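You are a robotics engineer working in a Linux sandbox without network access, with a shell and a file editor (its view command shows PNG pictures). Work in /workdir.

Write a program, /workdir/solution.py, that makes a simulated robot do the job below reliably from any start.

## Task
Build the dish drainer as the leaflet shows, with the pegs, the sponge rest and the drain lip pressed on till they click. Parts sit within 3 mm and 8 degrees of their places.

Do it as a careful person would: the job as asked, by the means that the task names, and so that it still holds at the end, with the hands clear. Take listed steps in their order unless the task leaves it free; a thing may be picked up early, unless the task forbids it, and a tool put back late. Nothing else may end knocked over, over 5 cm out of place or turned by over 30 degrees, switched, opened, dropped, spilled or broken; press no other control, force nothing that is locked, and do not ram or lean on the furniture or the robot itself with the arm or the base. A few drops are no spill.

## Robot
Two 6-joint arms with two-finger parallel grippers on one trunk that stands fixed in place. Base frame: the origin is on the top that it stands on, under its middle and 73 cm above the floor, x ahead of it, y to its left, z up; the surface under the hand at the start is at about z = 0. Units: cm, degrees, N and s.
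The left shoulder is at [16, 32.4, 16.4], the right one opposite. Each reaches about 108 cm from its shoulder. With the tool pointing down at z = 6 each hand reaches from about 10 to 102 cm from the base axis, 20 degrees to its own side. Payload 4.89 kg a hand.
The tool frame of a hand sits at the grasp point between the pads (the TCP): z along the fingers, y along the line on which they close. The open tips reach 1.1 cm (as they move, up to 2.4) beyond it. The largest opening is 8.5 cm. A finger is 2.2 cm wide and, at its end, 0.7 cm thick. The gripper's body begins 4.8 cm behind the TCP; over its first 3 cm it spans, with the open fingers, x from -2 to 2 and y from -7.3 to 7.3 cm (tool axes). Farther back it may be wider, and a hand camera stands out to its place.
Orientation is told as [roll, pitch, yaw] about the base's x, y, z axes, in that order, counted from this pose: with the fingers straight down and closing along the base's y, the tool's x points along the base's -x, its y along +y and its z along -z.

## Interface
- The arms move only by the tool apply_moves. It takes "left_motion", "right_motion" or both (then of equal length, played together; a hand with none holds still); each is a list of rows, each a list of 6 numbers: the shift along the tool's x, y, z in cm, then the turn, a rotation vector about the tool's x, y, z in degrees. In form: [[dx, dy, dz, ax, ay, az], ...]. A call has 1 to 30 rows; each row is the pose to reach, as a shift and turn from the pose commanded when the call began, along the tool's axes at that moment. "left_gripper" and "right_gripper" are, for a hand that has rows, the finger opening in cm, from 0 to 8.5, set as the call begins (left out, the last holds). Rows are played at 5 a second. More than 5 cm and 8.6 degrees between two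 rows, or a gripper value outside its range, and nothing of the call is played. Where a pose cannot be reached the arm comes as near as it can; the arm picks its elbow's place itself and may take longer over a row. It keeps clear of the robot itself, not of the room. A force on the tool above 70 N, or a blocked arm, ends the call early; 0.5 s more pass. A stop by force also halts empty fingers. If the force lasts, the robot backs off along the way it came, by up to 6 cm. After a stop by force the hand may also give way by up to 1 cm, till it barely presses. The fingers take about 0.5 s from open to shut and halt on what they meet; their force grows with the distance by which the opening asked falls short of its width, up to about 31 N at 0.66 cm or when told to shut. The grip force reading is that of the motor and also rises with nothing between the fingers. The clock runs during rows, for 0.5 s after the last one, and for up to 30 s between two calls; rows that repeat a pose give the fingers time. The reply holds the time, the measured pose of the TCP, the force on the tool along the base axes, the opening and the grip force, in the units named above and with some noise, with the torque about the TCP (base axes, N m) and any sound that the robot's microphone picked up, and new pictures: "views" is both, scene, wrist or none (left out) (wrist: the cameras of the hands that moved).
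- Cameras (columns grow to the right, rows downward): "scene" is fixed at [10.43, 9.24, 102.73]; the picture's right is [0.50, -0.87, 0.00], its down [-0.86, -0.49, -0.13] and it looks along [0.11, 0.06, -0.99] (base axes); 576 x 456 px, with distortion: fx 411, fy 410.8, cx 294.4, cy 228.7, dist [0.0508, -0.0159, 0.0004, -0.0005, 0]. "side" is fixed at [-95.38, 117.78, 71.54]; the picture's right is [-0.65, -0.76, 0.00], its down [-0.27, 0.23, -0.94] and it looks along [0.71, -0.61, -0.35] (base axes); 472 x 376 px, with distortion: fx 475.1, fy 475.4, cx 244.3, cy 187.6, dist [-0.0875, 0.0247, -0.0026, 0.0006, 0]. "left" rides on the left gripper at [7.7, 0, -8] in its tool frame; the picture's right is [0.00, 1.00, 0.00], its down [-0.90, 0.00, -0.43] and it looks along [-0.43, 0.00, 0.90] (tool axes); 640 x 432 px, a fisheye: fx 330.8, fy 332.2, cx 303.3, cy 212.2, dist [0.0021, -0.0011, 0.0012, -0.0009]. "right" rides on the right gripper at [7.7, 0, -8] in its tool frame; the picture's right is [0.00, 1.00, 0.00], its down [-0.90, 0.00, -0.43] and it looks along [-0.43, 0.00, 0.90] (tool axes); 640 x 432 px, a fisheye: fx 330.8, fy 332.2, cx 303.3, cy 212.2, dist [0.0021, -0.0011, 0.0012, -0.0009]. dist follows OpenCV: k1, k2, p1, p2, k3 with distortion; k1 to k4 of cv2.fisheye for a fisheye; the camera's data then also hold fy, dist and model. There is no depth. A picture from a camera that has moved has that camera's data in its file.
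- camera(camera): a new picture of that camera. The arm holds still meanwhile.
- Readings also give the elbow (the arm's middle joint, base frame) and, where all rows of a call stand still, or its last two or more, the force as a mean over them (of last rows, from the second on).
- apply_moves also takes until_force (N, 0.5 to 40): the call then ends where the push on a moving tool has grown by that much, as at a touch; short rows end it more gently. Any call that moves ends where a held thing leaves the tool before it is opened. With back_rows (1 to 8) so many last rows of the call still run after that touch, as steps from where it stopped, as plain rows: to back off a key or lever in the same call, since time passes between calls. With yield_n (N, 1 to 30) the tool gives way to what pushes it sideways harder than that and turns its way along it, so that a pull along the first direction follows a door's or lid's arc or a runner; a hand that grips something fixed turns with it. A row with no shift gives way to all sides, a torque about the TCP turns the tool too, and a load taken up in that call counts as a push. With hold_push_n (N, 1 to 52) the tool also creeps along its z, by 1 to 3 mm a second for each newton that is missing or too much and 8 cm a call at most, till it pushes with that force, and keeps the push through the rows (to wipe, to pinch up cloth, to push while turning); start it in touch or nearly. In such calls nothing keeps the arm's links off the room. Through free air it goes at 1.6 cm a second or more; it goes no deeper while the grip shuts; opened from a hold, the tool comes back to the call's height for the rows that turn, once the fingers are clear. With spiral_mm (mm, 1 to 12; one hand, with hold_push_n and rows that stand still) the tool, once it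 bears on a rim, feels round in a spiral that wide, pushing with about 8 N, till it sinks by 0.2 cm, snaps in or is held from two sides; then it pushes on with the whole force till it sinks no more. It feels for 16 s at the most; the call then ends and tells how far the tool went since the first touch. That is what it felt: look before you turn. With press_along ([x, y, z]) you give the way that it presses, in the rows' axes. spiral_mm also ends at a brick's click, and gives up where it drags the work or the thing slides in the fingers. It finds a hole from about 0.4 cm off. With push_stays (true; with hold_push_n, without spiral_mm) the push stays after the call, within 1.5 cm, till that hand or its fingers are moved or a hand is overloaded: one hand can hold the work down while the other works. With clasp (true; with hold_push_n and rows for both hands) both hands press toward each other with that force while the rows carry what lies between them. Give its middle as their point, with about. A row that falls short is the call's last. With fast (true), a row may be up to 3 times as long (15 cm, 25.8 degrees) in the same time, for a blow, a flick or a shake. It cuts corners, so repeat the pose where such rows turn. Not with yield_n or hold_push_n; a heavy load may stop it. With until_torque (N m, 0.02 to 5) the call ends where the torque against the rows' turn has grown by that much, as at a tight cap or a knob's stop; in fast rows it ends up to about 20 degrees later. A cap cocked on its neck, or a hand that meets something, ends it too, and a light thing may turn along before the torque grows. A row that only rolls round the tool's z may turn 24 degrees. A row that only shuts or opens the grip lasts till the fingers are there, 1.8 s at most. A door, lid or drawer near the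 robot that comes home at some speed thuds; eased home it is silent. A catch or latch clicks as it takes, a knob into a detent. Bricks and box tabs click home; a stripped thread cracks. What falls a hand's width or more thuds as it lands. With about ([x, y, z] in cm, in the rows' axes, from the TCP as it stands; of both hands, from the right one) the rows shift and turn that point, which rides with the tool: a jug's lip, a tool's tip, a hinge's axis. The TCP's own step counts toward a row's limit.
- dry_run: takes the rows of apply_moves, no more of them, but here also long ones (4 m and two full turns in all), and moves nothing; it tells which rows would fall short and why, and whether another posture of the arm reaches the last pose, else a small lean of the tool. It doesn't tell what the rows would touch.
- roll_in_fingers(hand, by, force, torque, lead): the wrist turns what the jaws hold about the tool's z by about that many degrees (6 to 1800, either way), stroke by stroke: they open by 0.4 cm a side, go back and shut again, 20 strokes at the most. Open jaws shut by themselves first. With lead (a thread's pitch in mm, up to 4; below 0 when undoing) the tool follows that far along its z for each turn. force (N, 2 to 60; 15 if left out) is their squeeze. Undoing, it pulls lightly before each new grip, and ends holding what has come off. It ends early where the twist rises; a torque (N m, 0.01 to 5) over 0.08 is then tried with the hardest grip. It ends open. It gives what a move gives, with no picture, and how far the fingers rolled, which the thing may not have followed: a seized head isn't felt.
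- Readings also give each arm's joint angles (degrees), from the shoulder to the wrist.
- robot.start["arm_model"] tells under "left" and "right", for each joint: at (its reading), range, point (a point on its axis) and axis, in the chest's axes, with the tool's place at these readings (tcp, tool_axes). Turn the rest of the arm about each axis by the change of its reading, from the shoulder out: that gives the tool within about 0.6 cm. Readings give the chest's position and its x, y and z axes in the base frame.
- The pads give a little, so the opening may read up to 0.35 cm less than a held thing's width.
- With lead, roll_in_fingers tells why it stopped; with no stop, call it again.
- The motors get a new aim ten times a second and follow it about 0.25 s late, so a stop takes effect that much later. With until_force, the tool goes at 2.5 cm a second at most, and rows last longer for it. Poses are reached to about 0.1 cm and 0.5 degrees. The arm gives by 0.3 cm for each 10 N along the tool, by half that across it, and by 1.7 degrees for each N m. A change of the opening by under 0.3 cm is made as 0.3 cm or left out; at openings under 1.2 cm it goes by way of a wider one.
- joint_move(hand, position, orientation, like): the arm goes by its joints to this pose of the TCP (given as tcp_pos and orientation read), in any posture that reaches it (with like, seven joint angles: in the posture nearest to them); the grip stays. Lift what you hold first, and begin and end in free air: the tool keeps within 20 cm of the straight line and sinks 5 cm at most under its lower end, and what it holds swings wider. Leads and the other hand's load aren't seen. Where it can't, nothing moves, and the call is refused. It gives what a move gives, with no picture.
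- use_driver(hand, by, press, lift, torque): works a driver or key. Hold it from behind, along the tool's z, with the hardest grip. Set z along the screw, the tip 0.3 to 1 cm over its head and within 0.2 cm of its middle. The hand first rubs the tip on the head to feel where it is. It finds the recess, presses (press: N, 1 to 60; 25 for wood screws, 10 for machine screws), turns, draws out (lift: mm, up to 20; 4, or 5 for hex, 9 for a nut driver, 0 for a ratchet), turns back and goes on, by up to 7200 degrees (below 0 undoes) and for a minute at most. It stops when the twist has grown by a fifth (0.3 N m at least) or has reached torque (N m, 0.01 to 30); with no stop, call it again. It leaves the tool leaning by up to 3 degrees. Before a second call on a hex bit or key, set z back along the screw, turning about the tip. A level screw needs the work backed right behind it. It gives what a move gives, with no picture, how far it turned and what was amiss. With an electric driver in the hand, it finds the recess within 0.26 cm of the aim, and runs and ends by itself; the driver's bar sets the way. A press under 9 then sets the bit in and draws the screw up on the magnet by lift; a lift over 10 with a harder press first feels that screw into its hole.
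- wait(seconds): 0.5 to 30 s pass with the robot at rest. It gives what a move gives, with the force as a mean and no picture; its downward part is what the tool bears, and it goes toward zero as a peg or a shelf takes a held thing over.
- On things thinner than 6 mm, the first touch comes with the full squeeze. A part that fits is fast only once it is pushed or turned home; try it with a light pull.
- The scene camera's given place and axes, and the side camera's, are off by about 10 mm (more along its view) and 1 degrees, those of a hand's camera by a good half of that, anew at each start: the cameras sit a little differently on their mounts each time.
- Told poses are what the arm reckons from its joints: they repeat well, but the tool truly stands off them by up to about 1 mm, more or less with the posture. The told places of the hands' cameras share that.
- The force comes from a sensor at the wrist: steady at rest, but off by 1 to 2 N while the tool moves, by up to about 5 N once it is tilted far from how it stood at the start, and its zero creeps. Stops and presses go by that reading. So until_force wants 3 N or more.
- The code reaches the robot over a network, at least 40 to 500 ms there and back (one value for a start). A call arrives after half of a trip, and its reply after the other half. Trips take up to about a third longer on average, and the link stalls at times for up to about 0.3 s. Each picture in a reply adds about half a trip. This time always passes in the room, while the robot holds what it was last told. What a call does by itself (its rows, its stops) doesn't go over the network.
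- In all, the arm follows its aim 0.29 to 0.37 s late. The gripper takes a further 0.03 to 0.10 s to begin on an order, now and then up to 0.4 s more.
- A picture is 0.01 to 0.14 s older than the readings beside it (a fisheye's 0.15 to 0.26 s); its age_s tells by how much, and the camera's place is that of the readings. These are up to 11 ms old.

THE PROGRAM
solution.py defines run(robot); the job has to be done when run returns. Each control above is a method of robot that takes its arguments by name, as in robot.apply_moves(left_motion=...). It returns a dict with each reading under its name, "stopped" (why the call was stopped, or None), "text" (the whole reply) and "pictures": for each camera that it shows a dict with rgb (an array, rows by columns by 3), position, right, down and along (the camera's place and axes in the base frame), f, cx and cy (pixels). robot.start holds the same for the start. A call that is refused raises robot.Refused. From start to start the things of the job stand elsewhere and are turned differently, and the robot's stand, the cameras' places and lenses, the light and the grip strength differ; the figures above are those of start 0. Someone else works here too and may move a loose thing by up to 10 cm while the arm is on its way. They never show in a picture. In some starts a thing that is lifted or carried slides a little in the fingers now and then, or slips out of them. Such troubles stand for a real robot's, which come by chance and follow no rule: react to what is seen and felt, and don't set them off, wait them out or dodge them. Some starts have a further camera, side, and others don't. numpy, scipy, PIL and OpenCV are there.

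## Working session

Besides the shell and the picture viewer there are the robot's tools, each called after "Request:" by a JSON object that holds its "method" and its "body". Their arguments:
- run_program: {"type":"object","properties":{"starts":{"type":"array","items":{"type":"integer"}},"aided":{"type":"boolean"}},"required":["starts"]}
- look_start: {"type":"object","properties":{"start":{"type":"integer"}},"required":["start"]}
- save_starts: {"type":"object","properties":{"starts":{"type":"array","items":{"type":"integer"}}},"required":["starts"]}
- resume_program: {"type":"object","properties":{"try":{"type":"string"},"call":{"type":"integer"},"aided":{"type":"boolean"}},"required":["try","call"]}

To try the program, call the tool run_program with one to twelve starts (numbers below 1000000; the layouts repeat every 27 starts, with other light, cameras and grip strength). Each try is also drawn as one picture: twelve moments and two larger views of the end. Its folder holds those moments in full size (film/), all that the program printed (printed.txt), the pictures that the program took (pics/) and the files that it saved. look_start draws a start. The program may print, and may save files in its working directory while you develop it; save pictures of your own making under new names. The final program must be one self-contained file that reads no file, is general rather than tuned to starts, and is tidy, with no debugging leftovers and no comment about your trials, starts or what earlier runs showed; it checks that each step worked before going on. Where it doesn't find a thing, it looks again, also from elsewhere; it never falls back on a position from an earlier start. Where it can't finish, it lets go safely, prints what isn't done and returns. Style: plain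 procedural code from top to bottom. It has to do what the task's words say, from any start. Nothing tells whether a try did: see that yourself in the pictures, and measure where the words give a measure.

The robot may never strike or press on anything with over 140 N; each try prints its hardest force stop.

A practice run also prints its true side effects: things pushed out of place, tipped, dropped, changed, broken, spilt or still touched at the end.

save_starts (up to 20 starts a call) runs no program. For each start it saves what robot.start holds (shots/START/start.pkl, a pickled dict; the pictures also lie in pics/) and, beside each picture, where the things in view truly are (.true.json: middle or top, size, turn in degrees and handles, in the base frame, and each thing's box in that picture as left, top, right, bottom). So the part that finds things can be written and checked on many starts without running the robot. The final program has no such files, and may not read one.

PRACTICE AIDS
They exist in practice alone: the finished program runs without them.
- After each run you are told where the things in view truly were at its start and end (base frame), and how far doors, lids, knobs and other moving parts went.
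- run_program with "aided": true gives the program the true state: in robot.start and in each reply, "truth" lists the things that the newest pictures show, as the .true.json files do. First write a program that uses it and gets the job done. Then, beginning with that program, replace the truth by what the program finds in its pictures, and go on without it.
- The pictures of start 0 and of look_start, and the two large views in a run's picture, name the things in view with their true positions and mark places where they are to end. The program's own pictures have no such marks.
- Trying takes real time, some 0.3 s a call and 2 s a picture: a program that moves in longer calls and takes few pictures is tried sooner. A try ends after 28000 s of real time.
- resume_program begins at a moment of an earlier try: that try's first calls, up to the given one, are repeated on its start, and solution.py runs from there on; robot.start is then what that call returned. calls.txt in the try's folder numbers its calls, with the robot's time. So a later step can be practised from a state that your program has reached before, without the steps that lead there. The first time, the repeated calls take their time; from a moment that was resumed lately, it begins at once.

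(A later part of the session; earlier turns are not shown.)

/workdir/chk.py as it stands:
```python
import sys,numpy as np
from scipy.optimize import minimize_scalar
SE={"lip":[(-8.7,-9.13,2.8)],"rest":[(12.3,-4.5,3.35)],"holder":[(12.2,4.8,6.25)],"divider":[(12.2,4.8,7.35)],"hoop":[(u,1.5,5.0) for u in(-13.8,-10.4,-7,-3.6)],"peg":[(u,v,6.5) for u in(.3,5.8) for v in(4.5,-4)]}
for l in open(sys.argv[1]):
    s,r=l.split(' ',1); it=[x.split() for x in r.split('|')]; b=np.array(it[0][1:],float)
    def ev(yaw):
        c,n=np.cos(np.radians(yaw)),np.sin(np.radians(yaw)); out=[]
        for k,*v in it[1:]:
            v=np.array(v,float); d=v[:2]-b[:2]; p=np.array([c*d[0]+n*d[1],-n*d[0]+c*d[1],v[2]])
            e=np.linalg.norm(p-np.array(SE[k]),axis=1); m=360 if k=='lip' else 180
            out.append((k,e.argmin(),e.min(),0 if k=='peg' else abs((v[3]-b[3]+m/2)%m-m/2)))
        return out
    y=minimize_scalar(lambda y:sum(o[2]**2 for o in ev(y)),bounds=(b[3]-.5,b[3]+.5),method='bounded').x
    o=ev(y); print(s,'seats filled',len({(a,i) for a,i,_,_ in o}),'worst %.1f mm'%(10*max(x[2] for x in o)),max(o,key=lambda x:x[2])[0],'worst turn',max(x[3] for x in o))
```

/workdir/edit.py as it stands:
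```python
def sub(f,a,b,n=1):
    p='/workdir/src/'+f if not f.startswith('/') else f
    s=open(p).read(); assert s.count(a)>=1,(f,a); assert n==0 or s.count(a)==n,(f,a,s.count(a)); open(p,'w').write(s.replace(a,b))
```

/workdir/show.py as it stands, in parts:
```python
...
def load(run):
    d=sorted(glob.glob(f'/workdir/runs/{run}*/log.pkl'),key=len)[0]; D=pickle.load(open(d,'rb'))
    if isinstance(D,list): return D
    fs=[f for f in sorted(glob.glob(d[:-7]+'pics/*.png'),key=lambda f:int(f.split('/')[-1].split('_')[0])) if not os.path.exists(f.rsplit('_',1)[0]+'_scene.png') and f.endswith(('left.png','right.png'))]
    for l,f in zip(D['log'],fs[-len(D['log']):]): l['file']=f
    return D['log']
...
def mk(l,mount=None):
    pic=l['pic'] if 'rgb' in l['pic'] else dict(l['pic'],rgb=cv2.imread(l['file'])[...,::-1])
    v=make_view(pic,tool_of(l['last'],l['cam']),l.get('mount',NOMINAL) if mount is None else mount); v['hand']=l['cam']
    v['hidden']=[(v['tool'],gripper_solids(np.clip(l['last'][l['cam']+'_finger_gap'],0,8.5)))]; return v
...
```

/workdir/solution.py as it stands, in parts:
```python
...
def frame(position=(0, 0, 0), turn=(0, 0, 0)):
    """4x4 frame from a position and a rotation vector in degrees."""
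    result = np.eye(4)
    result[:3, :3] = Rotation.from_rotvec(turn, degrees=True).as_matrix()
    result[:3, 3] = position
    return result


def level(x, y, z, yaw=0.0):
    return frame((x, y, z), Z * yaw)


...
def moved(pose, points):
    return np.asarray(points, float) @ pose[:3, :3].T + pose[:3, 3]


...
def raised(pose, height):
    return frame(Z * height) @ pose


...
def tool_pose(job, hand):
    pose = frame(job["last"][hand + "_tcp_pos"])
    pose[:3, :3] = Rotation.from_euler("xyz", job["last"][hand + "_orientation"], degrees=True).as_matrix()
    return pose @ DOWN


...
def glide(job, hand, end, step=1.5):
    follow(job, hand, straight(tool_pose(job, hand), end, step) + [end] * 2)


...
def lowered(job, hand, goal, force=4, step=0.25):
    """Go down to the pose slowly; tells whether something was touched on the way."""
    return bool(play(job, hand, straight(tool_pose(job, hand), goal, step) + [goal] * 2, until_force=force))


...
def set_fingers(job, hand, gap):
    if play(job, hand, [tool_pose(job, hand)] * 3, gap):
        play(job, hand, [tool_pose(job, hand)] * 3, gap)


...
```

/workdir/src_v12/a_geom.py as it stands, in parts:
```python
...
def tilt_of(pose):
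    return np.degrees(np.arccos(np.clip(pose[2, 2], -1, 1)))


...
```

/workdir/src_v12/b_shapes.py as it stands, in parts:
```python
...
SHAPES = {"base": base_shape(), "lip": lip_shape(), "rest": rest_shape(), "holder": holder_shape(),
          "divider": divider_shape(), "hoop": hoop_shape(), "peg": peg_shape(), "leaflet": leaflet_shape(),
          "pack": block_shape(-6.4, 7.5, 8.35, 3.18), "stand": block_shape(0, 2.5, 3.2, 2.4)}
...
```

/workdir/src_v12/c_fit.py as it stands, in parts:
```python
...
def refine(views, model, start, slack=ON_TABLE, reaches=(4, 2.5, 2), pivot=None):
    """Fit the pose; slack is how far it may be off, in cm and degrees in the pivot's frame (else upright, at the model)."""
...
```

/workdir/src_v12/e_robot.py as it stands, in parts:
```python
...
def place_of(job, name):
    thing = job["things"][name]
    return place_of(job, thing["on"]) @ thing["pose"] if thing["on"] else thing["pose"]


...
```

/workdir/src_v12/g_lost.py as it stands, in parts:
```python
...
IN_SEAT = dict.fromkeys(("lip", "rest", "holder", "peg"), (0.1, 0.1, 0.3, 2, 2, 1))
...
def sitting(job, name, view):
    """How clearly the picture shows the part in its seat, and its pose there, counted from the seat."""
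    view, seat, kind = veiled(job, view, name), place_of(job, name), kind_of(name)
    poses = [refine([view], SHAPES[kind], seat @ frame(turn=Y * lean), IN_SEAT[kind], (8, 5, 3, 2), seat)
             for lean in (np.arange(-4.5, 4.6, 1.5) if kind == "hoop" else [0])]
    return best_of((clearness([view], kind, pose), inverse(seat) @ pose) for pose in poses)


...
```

```bash
cd /workdir && ls runs/037_start149/pics | grep json | tr '\n' ' '; echo; python - <<'E'
L=[l.split() for l in open('/workdir/runs/037_start149/calls.txt')]
from collections import Counter
print(Counter(l[3] for l in L))
E
for f in ends34.txt ends35.txt ends37.txt; do python chk.py $f; done; sed -n 1083,1098p solution.py; sed -n 1120,1176p solution.py
```

```text
000_left.json 000_right.json 000_scene.json 000_side.json 002_left.json 005_left.json 007_left.json 010_right.json 013_right.json 015_right.json 021_right.json 024_right.json 026_right.json 029_right.json 032_right.json 039_left.json 042_left.json 044_left.json 047_left.json 050_left.json 055_left.json 059_left.json 064_left.json 074_right.json 076_right.json 078_right.json 081_right.json 083_right.json 085_right.json 088_right.json 090_right.json 092_right.json 095_right.json 097_right.json 099_right.json 105_left.json 107_left.json 110_left.json 115_right.json 117_right.json 120_right.json 124_right.json 126_right.json 128_right.json 131_right.json 133_right.json 135_right.json 138_right.json 140_right.json 142_right.json 147_left.json 149_left.json 153_left.json 155_left.json 157_left.json 160_left.json 162_left.json 164_left.json 167_left.json 171_left.json 174_left.json 179_left.json 187_left.json 192_left.json 195_left.json 199_left.json 208_left.json 211_right.json 213_right.json 216_right.json 219_right.json 224_right.json 232_right.json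 236_right.json 240_right.json 243_right.json 247_right.json 252_right.json 257_right.json 262_right.json 265_right.json 270_right.json 275_right.json 278_right.json 280_right.json 283_right.json 286_right.json 291_right.json 312_right.json 315_right.json 317_right.json 325_left.json 328_left.json 333_left.json 337_left.json 341_left.json 345_left.json 347_left.json 353_right.json 356_right.json 361_right.json 366_right.json 369_right.json 371_right.json 376_left.json 379_left.json 383_left.json 392_left.json 395_left.json 398_left.json 402_left.json 410_left.json 414_left.json 417_left.json 421_left.json 426_left.json 430_left.json 433_right.json 435_right.json 437_right.json 443_left.json 446_left.json 450_left.json 458_left.json 460_left.json 462_left.json 464_left.json 
Counter({'apply_moves': 403, 'dry_run': 14})
100 seats filled 12 worst 1.0 mm rest worst turn 1.0
101 seats filled 12 worst 2.1 mm lip worst turn 1.0
102 seats filled 12 worst 1.9 mm peg worst turn 1.0
103 seats filled 12 worst 1.9 mm peg worst turn 1.0
104 seats filled 12 worst 1.8 mm lip worst turn 1.0
105 seats filled 12 worst 1.6 mm hoop worst turn 1.0
106 seats filled 12 worst 1.2 mm rest worst turn 1.0
107 seats filled 12 worst 1.8 mm lip worst turn 0.0
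108 seats filled 12 worst 1.8 mm rest worst turn 1.0
109 seats filled 12 worst 1.7 mm lip worst turn 1.0
110 seats filled 12 worst 1.5 mm holder worst turn 0.0
111 seats filled 12 worst 1.4 mm lip worst turn 1.0
112 seats filled 12 worst 1.6 mm lip worst turn 1.0
113 seats filled 12 worst 1.6 mm lip worst turn 0.0
114 seats filled 12 worst 1.5 mm lip worst turn 1.0
115 seats filled 12 worst 1.3 mm lip worst turn 1.0
116 seats filled 12 worst 1.2 mm divider worst turn 1.0
117 seats filled 12 worst 1.3 mm peg worst turn 1.0
118 seats filled 12 worst 1.4 mm rest worst turn 0.0
119 seats filled 12 worst 1.6 mm lip worst turn 1.0
120 seats filled 12 worst 1.4 mm rest worst turn 0.0
121 seats filled 12 worst 1.9 mm lip worst turn 1.0
122 seats filled 12 worst 1.4 mm peg worst turn 1.0
123 seats filled 12 worst 1.7 mm lip worst turn 1.0
124 seats filled 12 worst 1.8 mm divider worst turn 1.0
125 seats filled 12 worst 1.3 mm divider worst turn 0.0
126 seats filled 12 worst 1.5 mm divider worst turn 1.0
127 seats filled 12 worst 1.6 mm divider worst turn 0.0
130 seats filled 12 worst 1.4 mm hoop worst turn 1.0
132 seats filled 12 worst 1.4 mm rest worst turn 1.0
135 seats filled 12 worst 2.0 mm lip worst turn 1.0
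136 seats filled 12 worst 1.7 mm lip worst turn 1.0
139 seats filled 12 worst 1.1 mm lip worst turn 1.0
144 seats filled 12 worst 1.4 mm divider worst turn 0.0
149 seats filled 12 worst 2.4 mm peg worst turn 0.0
def grip_of(pose, lean, width):
    return {"pose": pose, "lean": lean, "width": width, "open": min(width + 1.5, 8.5)}


def grips(choices, most_lean):
    """The ways to hold a standing part: the tool's pose in the part's frame, its lean, and the openings."""
    result = []
    for lean in range(-most_lean, most_lean + 1, 10):
        low = 0.4 + 0.9 * np.cos(np.radians(lean)) + 1.1 * abs(np.sin(np.radians(lean)))
        for turn, (x, y, z), width in choices:
            for flip in (90, -90):
                pose = level(x, y, z + max(0, low - 1.3) * (z < 3), turn + flip) @ frame(turn=Y * lean) @ DOWN
                result.append(grip_of(pose @ frame(Z * (0.9 - fingertip(width))), lean, width))
    return result


def plans(job, name, source, targets, choices, hands=None):
    """Ways to take a part from the source pose to one of the target poses, the better ones first."""
    parkings = {hand: parking_poses(job, hand) for hand in HANDS}
    swings = {hand: free_headings(job, hand, 0.1) for hand in HANDS}

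    def leaning(least, most):
        for rank in range(max(map(len, parkings.values()))):
            found = [plan for hand in hands or job["hands"] for parked in parkings[other_hand(hand)][rank:rank + 1]
                     for grip in choices if least <= abs(grip["lean"]) <= most
                     for plan in placings(job, name, [source] + targets, dict(grip, hand=hand, parked=parked), swings[hand])]
            for plan in sorted(found, key=lambda plan: plan["cost"])[:8]:
                start, end = raised(source @ plan["pose"], LIFT), raised(plan["target"] @ plan["pose"], FITS[kind_of(name)][0] + 1.5)
                lack, plan["way"] = route(plan["hand"], start, end, plan["width"], obstacles(job, [name]), plan["parked"],
                                          part_balls(name, inverse(plan["pose"])))
                if lack < 0.01:
                    yield plan

    for leans in ((0, 10), (11, 20), (21, 90)):
        yield from islice(leaning(*leans), 16)


def placings(job, name, places, grip, swing):
    """Plans, with their costs, for the best two of the later places to which this grip can take the part from the first."""
    hand, tools = grip["hand"], np.array(places) @ grip["pose"]
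    arm = arm_model(hand, tools)
    usable = (arm["slack"] > 0) & (arm["heading"] > swing[0]) & (arm["heading"] < swing[1])
    if not (usable[0] and usable[1:].any()):
        return []
    stack = [backed(tool, height) for tool in tools for height in (0, 2, 4, HOVER, HOVER + 4)]
    rooms = clearance(hand, stack, grip["open"], obstacles(job, [name]), grip["parked"]).reshape(len(tools), -1).min(1)
    rooms, rolls = np.minimum(rooms[0], rooms * usable), arm["roll"]
    reach = np.linalg.norm(tools[:, :3, 3] - FEET[hand], axis=1)
    costs = (abs(grip["lean"] + 3) / 10 + grip["width"] / 2 + np.maximum(np.maximum(reach[0], reach) - 60, 0) / 15
             + (abs(rolls[0]) + np.abs(rolls) + np.abs(rolls - rolls[0])) / 350 + 0.3 / (np.abs(rooms) + 0.1))
    return [dict(grip, target=places[k], cost=costs[k]) for k in np.argsort(costs) if k and rooms[k] >= 0.05][:2]


def choose(job, name, candidates):
    """The first plan that the robot's own dry run passes, with the idle arm put out of its way; or None. No grip gets a third try."""
    for plan in islice(candidates, 60):
        hand, grip = plan["hand"], place_of(job, name) @ plan["pose"]
        tries = sum(other == hand and distance_between(grip, pose) < 0.6 for other, pose in job["tried"])
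        if tries < 2 and step_aside(job, other_hand(hand), plan["parked"]):
            way = way_to(job, hand, backed(grip, HOVER), plan["parked"], plan["open"])
            if way and in_reach(job, hand, [way, [grip], plan["way"], [plan["target"] @ plan["pose"]]]):
                job["tried"].append((hand, grip))
                return plan
    return None


def seat_poses(job, name, spot):
    return [place_of(job, "base") @ level(*spot, turn) for turn in FITS[kind_of(name)][2]]


def standing_grips(name):
    return grips(GRIPS[kind_of(name)], 20 if name in SHIFTING_GRIPS else 40)
```

```bash
cd /workdir && cp final_v12.py solution.py && cat >> solution.py <<'E'


def run(robot):
    np.set_printoptions(precision=2, suppress=True, linewidth=190)
    job = {"robot": robot, "last": robot.start, "busy": "left", "heard": "", "held": None}
    print("start heard:", robot.start.get("heard"), "| gap", robot.start["left_finger_gap"], robot.start["left_tcp_pos"], robot.start["left_orientation"])

    def tell(tag):
        job["last"] = r = robot.apply_moves(left_motion=[[0] * 6] * 3, views="both")
        T = r["truth"]
        b = [t for t in T if t["name"] == "drainer base"][0]
        B = level(*b["centre"][:2], 0, b["yaw"])
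        m = moved(B, (5.8, 4.5, 6.5))
        pegs = [t for t in T if t["name"].endswith("peg")]
        t = min(pegs, key=lambda t: np.linalg.norm(t["centre"] - m))
        print(tag, "base", b["centre"], b["yaw"], b.get("tilt"), "| peg", t["centre"], "off", t["centre"] - m, "tilt", t["tilt"], "others", [p["tilt"] for p in pegs], "| tcp", r["left_tcp_pos"], "F", r["left_wrist_force"], "heard", job["heard"])
        job["heard"] = ""
        return t["centre"] - m

    tell("after press")
    t0 = tool_pose(job, "left")
    set_fingers(job, "left", 3.1)
    off = tell("released")
    set_fingers(job, "left", 0)
    tell("regripped")
    goal = frame(-off * (1, 1, 0) * 10.1 / 5.2) @ tool_pose(job, "left")
    glide(job, "left", goal, 0.1)
    tell("top on axis")
    set_fingers(job, "left", 3.1)
    tell("released again")
    set_fingers(job, "left", 0)
    t1 = tool_pose(job, "left")
    print("pull stop:", lowered(job, "left", raised(t1, 0.7), 4, 0.1))
    tell("pulled")
    glide(job, "left", t1, 0.2)
    set_fingers(job, "left", 3.1)
    tell("end")
E
```

```text
(no output)
```

Request:
{"method": "resume_program", "body": {"try": "037_start149", "call": 380, "aided": true}}

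```text
start 149: the program ran to its end; ended at 1178 s after 15 calls; force stops 0; side effects: none; picture: runs/038_start149/film.png
truly, at the start (base frame, cm): drainer base middle [18.3, -3.7, 1.5], turned 82.0 degrees; plate hoop middle [15.2, 30.4, 4.8], turned -73.0 degrees; plate hoop middle [16.3, 27.0, 4.8], turned -73.0 degrees; plate hoop middle [17.4, 23.6, 4.8], turned -73.0 degrees; plate hoop middle [18.5, 20.1, 4.8], turned -73.0 degrees; cutlery holder middle [28.9, -26.5, 4.3], turned 141.0 degrees; cutlery divider middle [42.2, -37.6, 5.4], turned -125.0 degrees; bottle peg middle [23.8, 33.1, 6.3], turned 107.0 degrees; bottle peg middle [24.9, 29.7, 6.3], turned 107.0 degrees; bottle peg middle [26.0, 26.3, 6.3], turned 107.0 degrees; bottle peg middle [27.0, 22.8, 6.3], turned 107.0 degrees; sponge rest middle [36.7, -6.5, 1.4], turned 86.0 degrees; drain lip middle [24.4, -38.3, 0.8], turned 179.0 degrees; drainer leaflet middle [56.9, -5.0, 13.3], turned -90.0 degrees; slotted block middle [42.2, -37.6, 1.2], turned -125.0 degrees
truly, at the end (base frame, cm): drainer base middle [18.3, -3.7, 1.5], turned 82.0 degrees; plate hoop middle [16.3, -7.1, 5.0], turned -98.0 degrees; plate hoop middle [15.8, -10.4, 5.0], turned -98.0 degrees; plate hoop middle [15.4, -13.8, 5.0], turned -98.0 degrees; plate hoop middle [14.9, -17.2, 5.0], turned -98.0 degrees; cutlery holder middle [15.3, 9.0, 6.3], turned -98.0 degrees; cutlery divider middle [15.2, 9.0, 7.4], turned -98.0 degrees; bottle peg middle [23.0, 1.5, 6.5], turned 85.0 degrees; bottle peg middle [22.3, -4.0, 6.5], turned 81.0 degrees; bottle peg middle [14.6, 2.7, 6.5], turned 98.0 degrees; bottle peg middle [27.1, 22.9, 6.3], turned 108.0 degrees; sponge rest middle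 [24.4, 7.8, 3.4], turned 82.0 degrees; drain lip middle [26.2, -13.6, 2.8], turned 82.0 degrees; packing block middle [19.3, 26.1, 1.6], turned -72.0 degrees; drainer leaflet middle [56.9, -5.0, 13.3], turned -90.0 degrees
start heard: snap | gap 1.57 [14.77, 2.6, 12.89] [-0.2, 0.4, -68.0]
after press base [18.3, -3.7, 1.5] 82.0 0 | peg [14.5, 3.0, 6.5] off [-0.15  0.33  0.  ] tilt 3 others [0, 1, 3, 0] | tcp [14.77, 2.6, 12.89] F [-2.0, 1.0, 13.0] heard 
released base [18.3, -3.7, 1.5] 82.0 0 | peg [14.6, 2.9, 6.5] off [-0.05  0.23  0.  ] tilt 3 others [0, 1, 3, 0] | tcp [14.76, 2.6, 12.89] F [-0.5, -0.1, 0.5] heard 
regripped base [18.3, -3.7, 1.5] 82.0 0 | peg [14.6, 2.9, 6.5] off [-0.05  0.23  0.  ] tilt 3 others [0, 1, 3, 0] | tcp [14.76, 2.59, 12.9] F [-0.1, -0.1, 1.0] heard 
top on axis base [18.3, -3.7, 1.5] 82.0 0 | peg [14.6, 2.7, 6.5] off [-0.05  0.03  0.  ] tilt 1 others [0, 1, 1, 0] | tcp [14.86, 2.22, 12.85] F [-1.4, 1.5, 13.5] heard 
released again base [18.3, -3.7, 1.5] 82.0 0 | peg [14.6, 2.7, 6.5] off [-0.05  0.03  0.  ] tilt 0 others [0, 1, 0, 0] | tcp [14.85, 2.22, 12.85] F [-0.7, 0.6, 0.2] heard 
pull stop: True
pulled base [18.3, -3.7, 1.5] 82.0 0 | peg [14.6, 2.7, 6.5] off [-0.05  0.03  0.  ] tilt 0 others [0, 1, 0, 0] | tcp [14.85, 2.21, 12.87] F [-0.6, 0.5, 0.0] heard 
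end base [18.3, -3.7, 1.5] 82.0 0 | peg [14.6, 2.7, 6.5] off [-0.05  0.03  0.  ] tilt 1 others [0, 1, 1, 0] | tcp [14.8, 2.25, 12.86] F [-0.9, 0.3, 0.0] heard
```

```bash
cd /workdir && cp final_v12.py solution.py && cat >> solution.py <<'E'


def run(robot):
    np.set_printoptions(precision=2, suppress=True, linewidth=190)
    job = {"robot": robot, "last": robot.start, "busy": "left", "heard": "", "held": None}

    def off():
        job["last"] = r = robot.apply_moves(left_motion=[[0] * 6] * 3, views="wrist")
        m = moved(level(18.3, -3.7, 0, 82), (5.8, 4.5, 6.5))
        t = min([t for t in r["truth"] if t["name"].endswith("peg")], key=lambda t: np.linalg.norm(t["centre"] - m))
        b = [t for t in r["truth"] if t["name"] == "drainer base"]
        return t["centre"] - m, t["tilt"], b and list(b[0]["centre"]), r["left_wrist_force"]

    set_fingers(job, "left", 3.1)
    o = off()[0]
    home = frame((14.65, 2.67, 0) - tool_pose(job, "left")[:3, 3] * (1, 1, 0)) @ tool_pose(job, "left")
    for heading in range(0, 360, 45):
        glide(job, "left", frame(o * (1.94, 1.94, 0)) @ home, 0.2)
        set_fingers(job, "left", 0)
        glide(job, "left", frame(moved(level(0, 0, 0, heading), X * 0.8)) @ home, 0.2)
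        held = off()
        set_fingers(job, "left", 3.1)
        free = off()
        o = free[0]
        print(heading, "held", *held, "| free %.2f" % np.linalg.norm(o), *free[:3])
E
```

```text
(no output)
```

Request:
{"method": "resume_program", "body": {"try": "037_start149", "call": 380, "aided": true}}

```text
start 149: the program ran to its end; ended at 1242 s after 50 calls; force stops 0; side effects: none; picture: runs/039_start149/film.png
truly, at the start (base frame, cm): drainer base middle [18.3, -3.7, 1.5], turned 82.0 degrees; plate hoop middle [15.2, 30.4, 4.8], turned -73.0 degrees; plate hoop middle [16.3, 27.0, 4.8], turned -73.0 degrees; plate hoop middle [17.4, 23.6, 4.8], turned -73.0 degrees; plate hoop middle [18.5, 20.1, 4.8], turned -73.0 degrees; cutlery holder middle [28.9, -26.5, 4.3], turned 141.0 degrees; cutlery divider middle [42.2, -37.6, 5.4], turned -125.0 degrees; bottle peg middle [23.8, 33.1, 6.3], turned 107.0 degrees; bottle peg middle [24.9, 29.7, 6.3], turned 107.0 degrees; bottle peg middle [26.0, 26.3, 6.3], turned 107.0 degrees; bottle peg middle [27.0, 22.8, 6.3], turned 107.0 degrees; sponge rest middle [36.7, -6.5, 1.4], turned 86.0 degrees; drain lip middle [24.4, -38.3, 0.8], turned 179.0 degrees; drainer leaflet middle [56.9, -5.0, 13.3], turned -90.0 degrees; slotted block middle [42.2, -37.6, 1.2], turned -125.0 degrees
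truly, at the end (base frame, cm): drainer base middle [18.3, -3.7, 1.5], turned 82.0 degrees; plate hoop middle [16.3, -7.1, 5.0], turned -98.0 degrees; plate hoop middle [15.8, -10.4, 5.0], turned -98.0 degrees; plate hoop middle [15.4, -13.8, 5.0], turned -98.0 degrees; plate hoop middle [14.9, -17.2, 5.0], turned -98.0 degrees; cutlery holder middle [15.3, 9.0, 6.3], turned -98.0 degrees; cutlery divider middle [15.3, 9.0, 7.4], turned -98.0 degrees; bottle peg middle [23.1, 1.5, 6.5], turned 85.0 degrees; bottle peg middle [22.3, -4.0, 6.5], turned 81.0 degrees; bottle peg middle [14.9, 2.4, 6.5], turned 97.0 degrees; bottle peg middle [27.1, 22.9, 6.3], turned 108.0 degrees; sponge rest middle [24.4, 7.8, 3.4], turned 82.0 degrees; drain lip middle [26.3, -13.6, 2.8], turned 82.0 degrees; packing block middle [19.3, 26.1, 1.6], turned -72.0 degrees; drainer leaflet middle [56.9, -5.0, 13.3], turned -90.0 degrees
0 held [0.35 0.03 0.1 ] 3 [18.3, -3.7, 1.5] [-6.2, 0.0, -6.8] | free 0.27 [0.25 0.03 0.1 ] 3 [18.3, -3.7, 1.5]
45 held [0.25 0.33 0.1 ] 4 [18.3, -3.7, 1.5] [-4.9, -2.6, 6.9] | free 0.35 [0.25 0.23 0.1 ] 4 [18.3, -3.7, 1.5]
90 held [0.05 0.33 0.1 ] 4 [18.3, -3.7, 1.5] [-2.0, -2.5, -3.9] | free 0.35 [0.05 0.33 0.1 ] 4 [18.3, -3.7, 1.5]
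135 held [-0.25  0.33  0.  ] 4 [18.3, -3.7, 1.5] [1.1, 0.7, 7.5] | free 0.41 [-0.25  0.33  0.  ] 4 [18.3, -3.7, 1.5]
180 held [-0.35  0.03  0.1 ] 3 [18.3, -3.7, 1.5] [3.4, 3.3, -4.7] | free 0.37 [-0.35  0.03  0.1 ] 3 [18.3, -3.7, 1.5]
225 held [-0.35 -0.27  0.  ] 4 [18.3, -3.7, 1.5] [1.3, 2.0, 3.7] | free 0.37 [-0.25 -0.27  0.  ] 4 [18.3, -3.7, 1.5]
270 held [-0.05 -0.47  0.  ] 4 [18.3, -3.7, 1.5] [0.5, 2.3, 0.0] | free 0.37 [-0.05 -0.37  0.  ] 4 [18.3, -3.7, 1.5]
315 held [ 0.25 -0.27  0.  ] 4 [18.3, -3.7, 1.5] [-3.7, -0.7, 0.2] | free 0.37 [ 0.25 -0.27  0.  ] 4 [18.3, -3.7, 1.5]
```

```bash
cd /workdir && cp final_v12.py solution.py && grep -n -A3 "^IN_SEAT\|^IN_HAND\|^HOMES" solution.py; sed -n 368,404p solution.py; sed -n 915,938p solution.py; cat show.py | head -40; cat edit.py; ls src; ls runs/*/log.pkl | tail -30 | tr '\n' ' '; grep -n "def straighten\|def sitting\|def assemble" src/*.py; nproc
```

```text
213:HOMES = {f"{kind} {number}": {"on": "pack", "pose": level(x, y, 0.4)}
214-         for kind, y in (("hoop", -9), ("peg", 0)) for number, x in enumerate((-5.4, -1.8, 1.8, 5.4), 1)}
215:HOMES["divider"] = {"on": "stand", "pose": level(0, 0, 0.4)}
216-
217-
218-def base_shape():
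--
1226:IN_SEAT = dict.fromkeys(("lip", "rest", "holder", "peg"), (0.1, 0.1, 0.3, 2, 2, 1))
1227:IN_SEAT.update(dict.fromkeys(("hoop", "divider"), (0.05, 0.02, 0.02, 0.1, 2, 0.3)))
1228-COLOURS = {"peg": "teal", "holder": "teal", "lip": "orange", "rest": "pale", "divider": "pale"}
1229-BLOCKS = ("base", "pack", "stand")
1230-# The grid on which a lost part is sought, and the directions of the lines through its points.
--
1434:IN_HAND = {"hoop": (0.003, 0.03, 0.003, 1, 0.02, 0.3), "divider": (0.003, 0.05, 0.003, 0.7, 0.02, 0.3),
1435-           "peg": (0.05, 0.05, 0.3, 0.7, 1, 0.1)}
1436:IN_HAND.update(dict.fromkeys(("lip", "rest", "holder"), (0.1, 0.05, 0.2, 1, 3, 0.5)))
1437-# The same where it is seen from the side: in a grip that only lifts it, and in one that is to seat it.
1438-LIFTED, PINCHED = (0.3, 0.05, 0.3, 3, 3, 2), (0.4, 0.01, 0.4, 0.4, 5, 0.2)
1439-# Where a finger can press on the parts that click home.
    return np.clip(round(size * view["focal"][0] / np.linalg.norm(view["camera"][:3, 3] - point)), 1, 8)


def search(view, model, guess, radius, turns, step, keep=4):
    """Slide and turn the model about the guess; the best places, fitted, as (support, pose)."""
    span = np.arange(-radius, radius + step / 2, step)
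    shifts = np.stack(np.meshgrid(span, span), -1).reshape(-1, 2).astype(np.float32)
    blur = min(blur_for(view, guess[:3, 3], step / 2), 4)
    field, found = edge_field(view, blur), []
    for turn in turns:
        pose = frame(guess[:3, 3], Z * turn) @ frame(-guess[:3, 3]) @ guess
        points, pixels, normals, _ = outline(view, model, pose)
        if len(points) < 20:
            continue
        every = slice(None, None, 1 + len(points) // 220)
        points, pixels = moved(pose, points[every]), pixels[every]
        rates = np.array([project(view, points + axis) - project(view, points - axis) for axis in (X, Y)], np.float32) / 2
        values = sample(field, pixels.astype(np.float32) + np.tensordot(shifts, rates, 1))
        scores = values.reshape(len(shifts), -1) @ doubled(normals[every]).ravel() / (len(points) + 30)
        found.append((scores.max(), frame((*shifts[scores.argmax()], 0)) @ pose))
    chosen, apart = [], np.repeat([2.5 * step, 20 * step], 3)
    for _, pose in sorted(found, key=lambda item: -item[0]):
        if len(chosen) < keep and all(np.abs(as_row(inverse(other) @ pose) / apart).max() > 1 for other in chosen):
            chosen.append(pose)
    fitted = [refine([view], model, pose, reaches=(2 + 1.5 * blur, 3, 2)) for pose in chosen]
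    return sorted(((support([view], model, pose)[0], pose) for pose in fitted), key=lambda item: -item[0])


def likeness(view, model, near, poses, fineness):
    """How well each of many poses, all close to the near one, lies along the picture's edges, to within so many cm."""
    points, _, _, index = outline(view, model, near)
    if len(points) < 5:
        return np.zeros(len(poses))
    every = slice(None, None, 1 + len(points) // 70)
    pixels, ahead = (project(view, carried_along(poses, points[every] + step * model["edges"][index[every], 3:6])) for step in (0, 0.05))
    values = sample(edge_field(view, blur_for(view, moved(near, model["middle"]), fineness)), pixels)
    return -(values * doubled(unit(ahead - pixels))).sum((1, 2)) / (pixels.shape[1] + 10)


def ensemble(job, name):
    """The shape of a thing with what stands on it, and its coloured patches."""
    members = [(kind_of(name), np.zeros(3))] + [(kind_of(n), job["things"][n]["pose"][:3, 3]) for n in riders(job, name)]
    model = joined([(SHAPES[kind], offset) for kind, offset in members])
    carrier, above = {"pack": ("peg", 10.1), "stand": ("divider", 2)}.get(name, (kind_of(name), -1))
    points = SHAPES[carrier]["edges"][:, :3]
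    patches = [points[points[:, 2] > above] + offset for kind, offset in members if kind == carrier]
    return (dict(model, edges=SHAPES["base"]["edges"]) if name == "base" else model), patches


def veiled(job, view, name):
    """The view, knowing that the robot and the other things hide some of it."""
    others = [other for other in located(job) if name not in (other, job["things"][other]["on"])]
    return dict(view, hidden=view["hidden"] + [(np.eye(4), FIXTURES)]
                + [(place_of(job, other), SHAPES[kind_of(other)]["solids"] or BULK[other] * (other == "leaflet")) for other in others])


def echoes(name, pose):
    """The pose, and those with which it is easily confused: the pack looks much the same one place along its row."""
    return [pose @ level(x, 0, 0) for x in ((0, -3.6, 3.6) if name == "pack" else (0,))]


import sys
from dev import *
def load(run):
    d=sorted(glob.glob(f'/workdir/runs/{run}*/log.pkl'),key=len)[0]; D=pickle.load(open(d,'rb'))
    if isinstance(D,list): return D
    fs=[f for f in sorted(glob.glob(d[:-7]+'pics/*.png'),key=lambda f:int(f.split('/')[-1].split('_')[0])) if not os.path.exists(f.rsplit('_',1)[0]+'_scene.png') and f.endswith(('left.png','right.png'))]
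    for l,f in zip(D['log'],fs[-len(D['log']):]): l['file']=f
    return D['log']
def tool_of(last,h):
    T=frame(last[h+'_tcp_pos']); T[:3,:3]=Rotation.from_euler('xyz',last[h+'_orientation'],degrees=True).as_matrix(); return T@DOWN
NOMINAL=frame((7.7,0,-8)); NOMINAL[:3,:3]=unit(np.array([[0,1,0],[-.9023,0,-.4311],[-.4311,0,.9023]])).T
def mk(l,mount=None):
    pic=l['pic'] if 'rgb' in l['pic'] else dict(l['pic'],rgb=cv2.imread(l['file'])[...,::-1])
    v=make_view(pic,tool_of(l['last'],l['cam']),l.get('mount',NOMINAL) if mount is None else mount); v['hand']=l['cam']
    v['hidden']=[(v['tool'],gripper_solids(np.clip(l['last'][l['cam']+'_finger_gap'],0,8.5)))]; return v
def items(l,v):
    job=l['state']; out=[]
    for n,p in l.get('located',{}).items(): out.append((ensemble(job,n)[0],p))
    if l.get('held') is not None: out.append((SHAPES[kind_of(l['name'])],v['tool']@l['held']))
    elif 'held0' in l: out.append((SHAPES[kind_of(l['name'])],v['tool']@l['held0']))
    return out
if __name__=='__main__':
    L=load(sys.argv[1])
    if len(sys.argv)==2:
        print('; '.join(f"{l['call']} {l['tag']}" for l in L)); sys.exit()
    calls=eval(sys.argv[2]); cols=int(sys.argv[3]); mode=sys.argv[4] if len(sys.argv)>4 else 'full'
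    S=[l for l in L if l['call'] in calls]; ims=[]
    for l in S:
        v=mk(l); size=1200//cols
        if mode=='full': ims.append(draw(v,items(l,v),size=size,full=True))
        elif mode=='fit': ims.append(draw(v,items(l,v)[-1:],size=size,pad=35))
        else:
            x0,y0,x1,y1=eval(mode); ims.append(cv2.resize((255*(cv2.imread(l['file'])[y0:y1,x0:x1]/255.)**.7).astype(np.uint8),None,fx=size/(x1-x0),fy=size/(x1-x0),interpolation=cv2.INTER_CUBIC))
    mont(ims,'v/a.png',cols,1,[f"{l['call']} {l['tag']}" for l in S])
def sub(f,a,b,n=1):
    p='/workdir/src/'+f if not f.startswith('/') else f
    s=open(p).read(); assert s.count(a)>=1,(f,a); assert n==0 or s.count(a)==n,(f,a,s.count(a)); open(p,'w').write(s.replace(a,b))
a_geom.py
b_shapes.py
c_fit.py
d_arm.py
e_robot.py
f_find.py
g_job.py
g_lost.py
h_steps.py
runs/029_start19/log.pkl runs/029_start2/log.pkl runs/029_start20/log.pkl runs/029_start3/log.pkl runs/030_start1/log.pkl runs/030_start10/log.pkl runs/030_start12/log.pkl runs/030_start19/log.pkl runs/030_start21/log.pkl runs/030_start22/log.pkl runs/030_start23/log.pkl runs/030_start25/log.pkl runs/030_start26/log.pkl runs/030_start4/log.pkl runs/030_start6/log.pkl runs/030_start8/log.pkl runs/031_start4/log.pkl runs/032_start1/log.pkl runs/032_start11/log.pkl runs/032_start19/log.pkl runs/032_start2/log.pkl runs/032_start20/log.pkl runs/032_start22/log.pkl runs/032_start26/log.pkl runs/032_start3/log.pkl runs/032_start5/log.pkl runs/032_start6/log.pkl runs/032_start7/log.pkl runs/032_start9/log.pkl runs/033_start6/log.pkl src/g_lost.py:30:def sitting(job, name, view):
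src/h_steps.py:366:def straighten(job, name, hand, grip):
src/h_steps.py:402:def assemble(job, name, spot):
2
```

```bash
cd /workdir && python - <<'E'
from edit import sub
sub('g_lost.py','''    poses = [refine([view], SHAPES[kind], seat @ frame(turn=Y * lean), IN_SEAT[kind], (8, 5, 3, 2), seat)
             for lean in (np.arange(-4.5, 4.6, 1.5) if kind == "hoop" else [0])]
''','''    poses = [refine([view], SHAPES[kind], seat @ frame(turn=lean), IN_SEAT[kind], (8, 5, 3, 2), seat)
             for lean in LEANS.get(kind, [(0, 0, 0)])]
''')
sub('g_lost.py','''COLOURS = {"peg"''','''# The parts that have play in their holes, and the ways in which they may lean.
LEANS = {"hoop": [(0, y, 0) for y in np.arange(-4.5, 4.6, 1.5)], "peg": list(product((0, -2.5, 2.5), (0, -2.5, 2.5), [0]))}
COLOURS = {"peg"''')
E
cat dev.py | head -20
cat > t60.py <<'E'
from show import *
import time
for run in sys.argv[1:]:
    L=load(run); out=[]
    for l in L:
        if l['tag'].split()[-2:-1]!=['peg']: continue
        name=' '.join(l['tag'].split()[-2:])
        if name not in l.get('located',{}) or not l['tag'].split()[0].endswith('assemble/look') and not l['tag'].startswith('assemble'): continue
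        job=l['state']; v=mk(l)
        if job['things'][name]['on']!='base': continue
        if 'base' in l['located']: job['things']['base']['pose']=l['located']['base']
        t=time.process_time(); fit,pose=sitting(job,name,v); t=time.process_time()-t
        seat=place_of(job,name); top=moved(seat@pose,Z*10.8)-moved(seat,Z*10.8)
        tr=''
        if l.get('truth'):
            c=[x for x in l['truth'] if x['name'].endswith('peg')]; x=min(c,key=lambda x:np.linalg.norm(x['centre']-moved(seat,Z*5.9))); tr='T%d'%x['tilt']
        out.append('%.2f tilt %.1f top %.2f z %.2f %s'%(fit,tilt_of(pose),np.hypot(*top[:2]),top[2],tr))
    print(run,' | '.join(out),'cpu %.1f'%t,flush=True)
E
python mk.py final; (python t60.py 030_start1/ 030_start10 030_start12 030_start19 030_start21 030_start22 030_start23 030_start25 > o1.txt 2>&1 &  python t60.py 032_start11 032_start19 032_start20 032_start22 032_start26 032_start3 032_start5 032_start6 > o2.txt 2>&1; wait); cat o1.txt o2.txt
```

```text
import os
os.environ['OMP_NUM_THREADS']='1'; os.environ['OPENBLAS_NUM_THREADS']='1'
import pickle,glob,time,sys
for f in sorted(glob.glob('/workdir/src/*.py')): exec(compile(open(f).read(),f,'exec'))
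from mont import mont
from lay import layout
np.set_printoptions(precision=3,suppress=True,linewidth=170)
def draw(view,items,pad=25,size=400,gam=.75,full=False):
    P=[outline(view,m,p)[1] for m,p in items]; px=np.concatenate(P) if P else np.zeros((0,2))
    if full or not len(px): lo=np.zeros(2,int); hi=np.array([640,432])
    else: lo=np.maximum(px.min(0)-pad,0).astype(int); hi=np.minimum(px.max(0)+pad,(640,432)).astype(int)
    im=view['image'][lo[1]:hi[1],lo[0]:hi[0],::-1]
    scale=size/max(im.shape[:2])
    im=cv2.resize((255*(im/255.)**gam).astype(np.uint8),None,fx=scale,fy=scale,interpolation=cv2.INTER_CUBIC)
    for k,px in enumerate(P):
        for q in (px-lo+.5)*scale-.5: cv2.circle(im,(int(q[0]*16),int(q[1]*16)),11,[(255,0,255),(0,255,0),(255,255,0),(0,0,255)][k%4],-1,cv2.LINE_AA,4)
    return im
NAMES={'base':'drainer base','lip':'drain lip','rest':'sponge rest','holder':'cutlery holder','stand':'slotted block','divider':'cutlery divider','pack':'packing block','leaflet':'drainer leaflet','hoop':'plate hoop','peg':'bottle peg'}
def true_pose(s,n):
    T=layout(s%27)
Traceback (most recent call last):
  File "/workdir/t60.py", line 4, in <module>
    L=load(run); out=[]
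  File "/workdir/show.py", line 4, in load
    d=sorted(glob.glob(f'/workdir/runs/{run}*/log.pkl'),key=len)[0]; D=pickle.load(open(d,'rb'))
      ~~~~~~~~~~~~~~~~~~~~~~~~~~~~~~~~~~~~~~~~~~~~~~~~~~~~~~~~~~^^^
IndexError: list index out of range
032_start11 0.79 tilt 0.8 top 0.16 z 0.10 T1 | 0.71 tilt 0.5 top 0.13 z 0.07 T1 | 0.79 tilt 0.5 top 0.08 z 0.15 T1 | 0.81 tilt 0.6 top 0.08 z -0.05 T0 cpu 0.4
032_start19 0.78 tilt 0.5 top 0.11 z 0.13 T1 | 0.76 tilt 0.4 top 0.06 z 0.16 T1 | 0.78 tilt 0.8 top 0.12 z 0.13 T1 | 0.78 tilt 1.0 top 0.16 z 0.02 T1 cpu 0.4
032_start20 0.81 tilt 0.5 top 0.08 z 0.02 T1 | 0.72 tilt 0.7 top 0.13 z 0.06 T1 | 0.80 tilt 0.5 top 0.09 z -0.00 T0 | 0.76 tilt 1.6 top 0.25 z -0.09 T1 cpu 0.4
032_start22 0.80 tilt 1.4 top 0.23 z -0.09 T1 | 0.81 tilt 0.6 top 0.10 z -0.01 T1 | 0.75 tilt 1.4 top 0.22 z -0.12 T1 | 0.81 tilt 0.7 top 0.14 z 0.16 T1 cpu 0.4
032_start26 0.78 tilt 0.8 top 0.14 z 0.02 T1 | 0.78 tilt 1.3 top 0.24 z -0.07 T1 | 0.82 tilt 0.4 top 0.08 z 0.10 T1 | 0.76 tilt 0.7 top 0.10 z 0.02 T1 cpu 0.4
032_start3 0.84 tilt 0.8 top 0.15 z 0.02 T1 | 0.77 tilt 0.6 top 0.16 z 0.04 T1 | 0.82 tilt 0.5 top 0.14 z -0.04 T1 | 0.81 tilt 0.6 top 0.13 z 0.04 T1 cpu 0.4
032_start5 0.76 tilt 0.2 top 0.05 z 0.09 T0 | 0.80 tilt 0.4 top 0.08 z 0.13 T1 | 0.77 tilt 0.5 top 0.08 z -0.00 T0 | 0.68 tilt 0.5 top 0.06 z 0.09 T1 cpu 0.4
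032_start6  cpu 0.4
```

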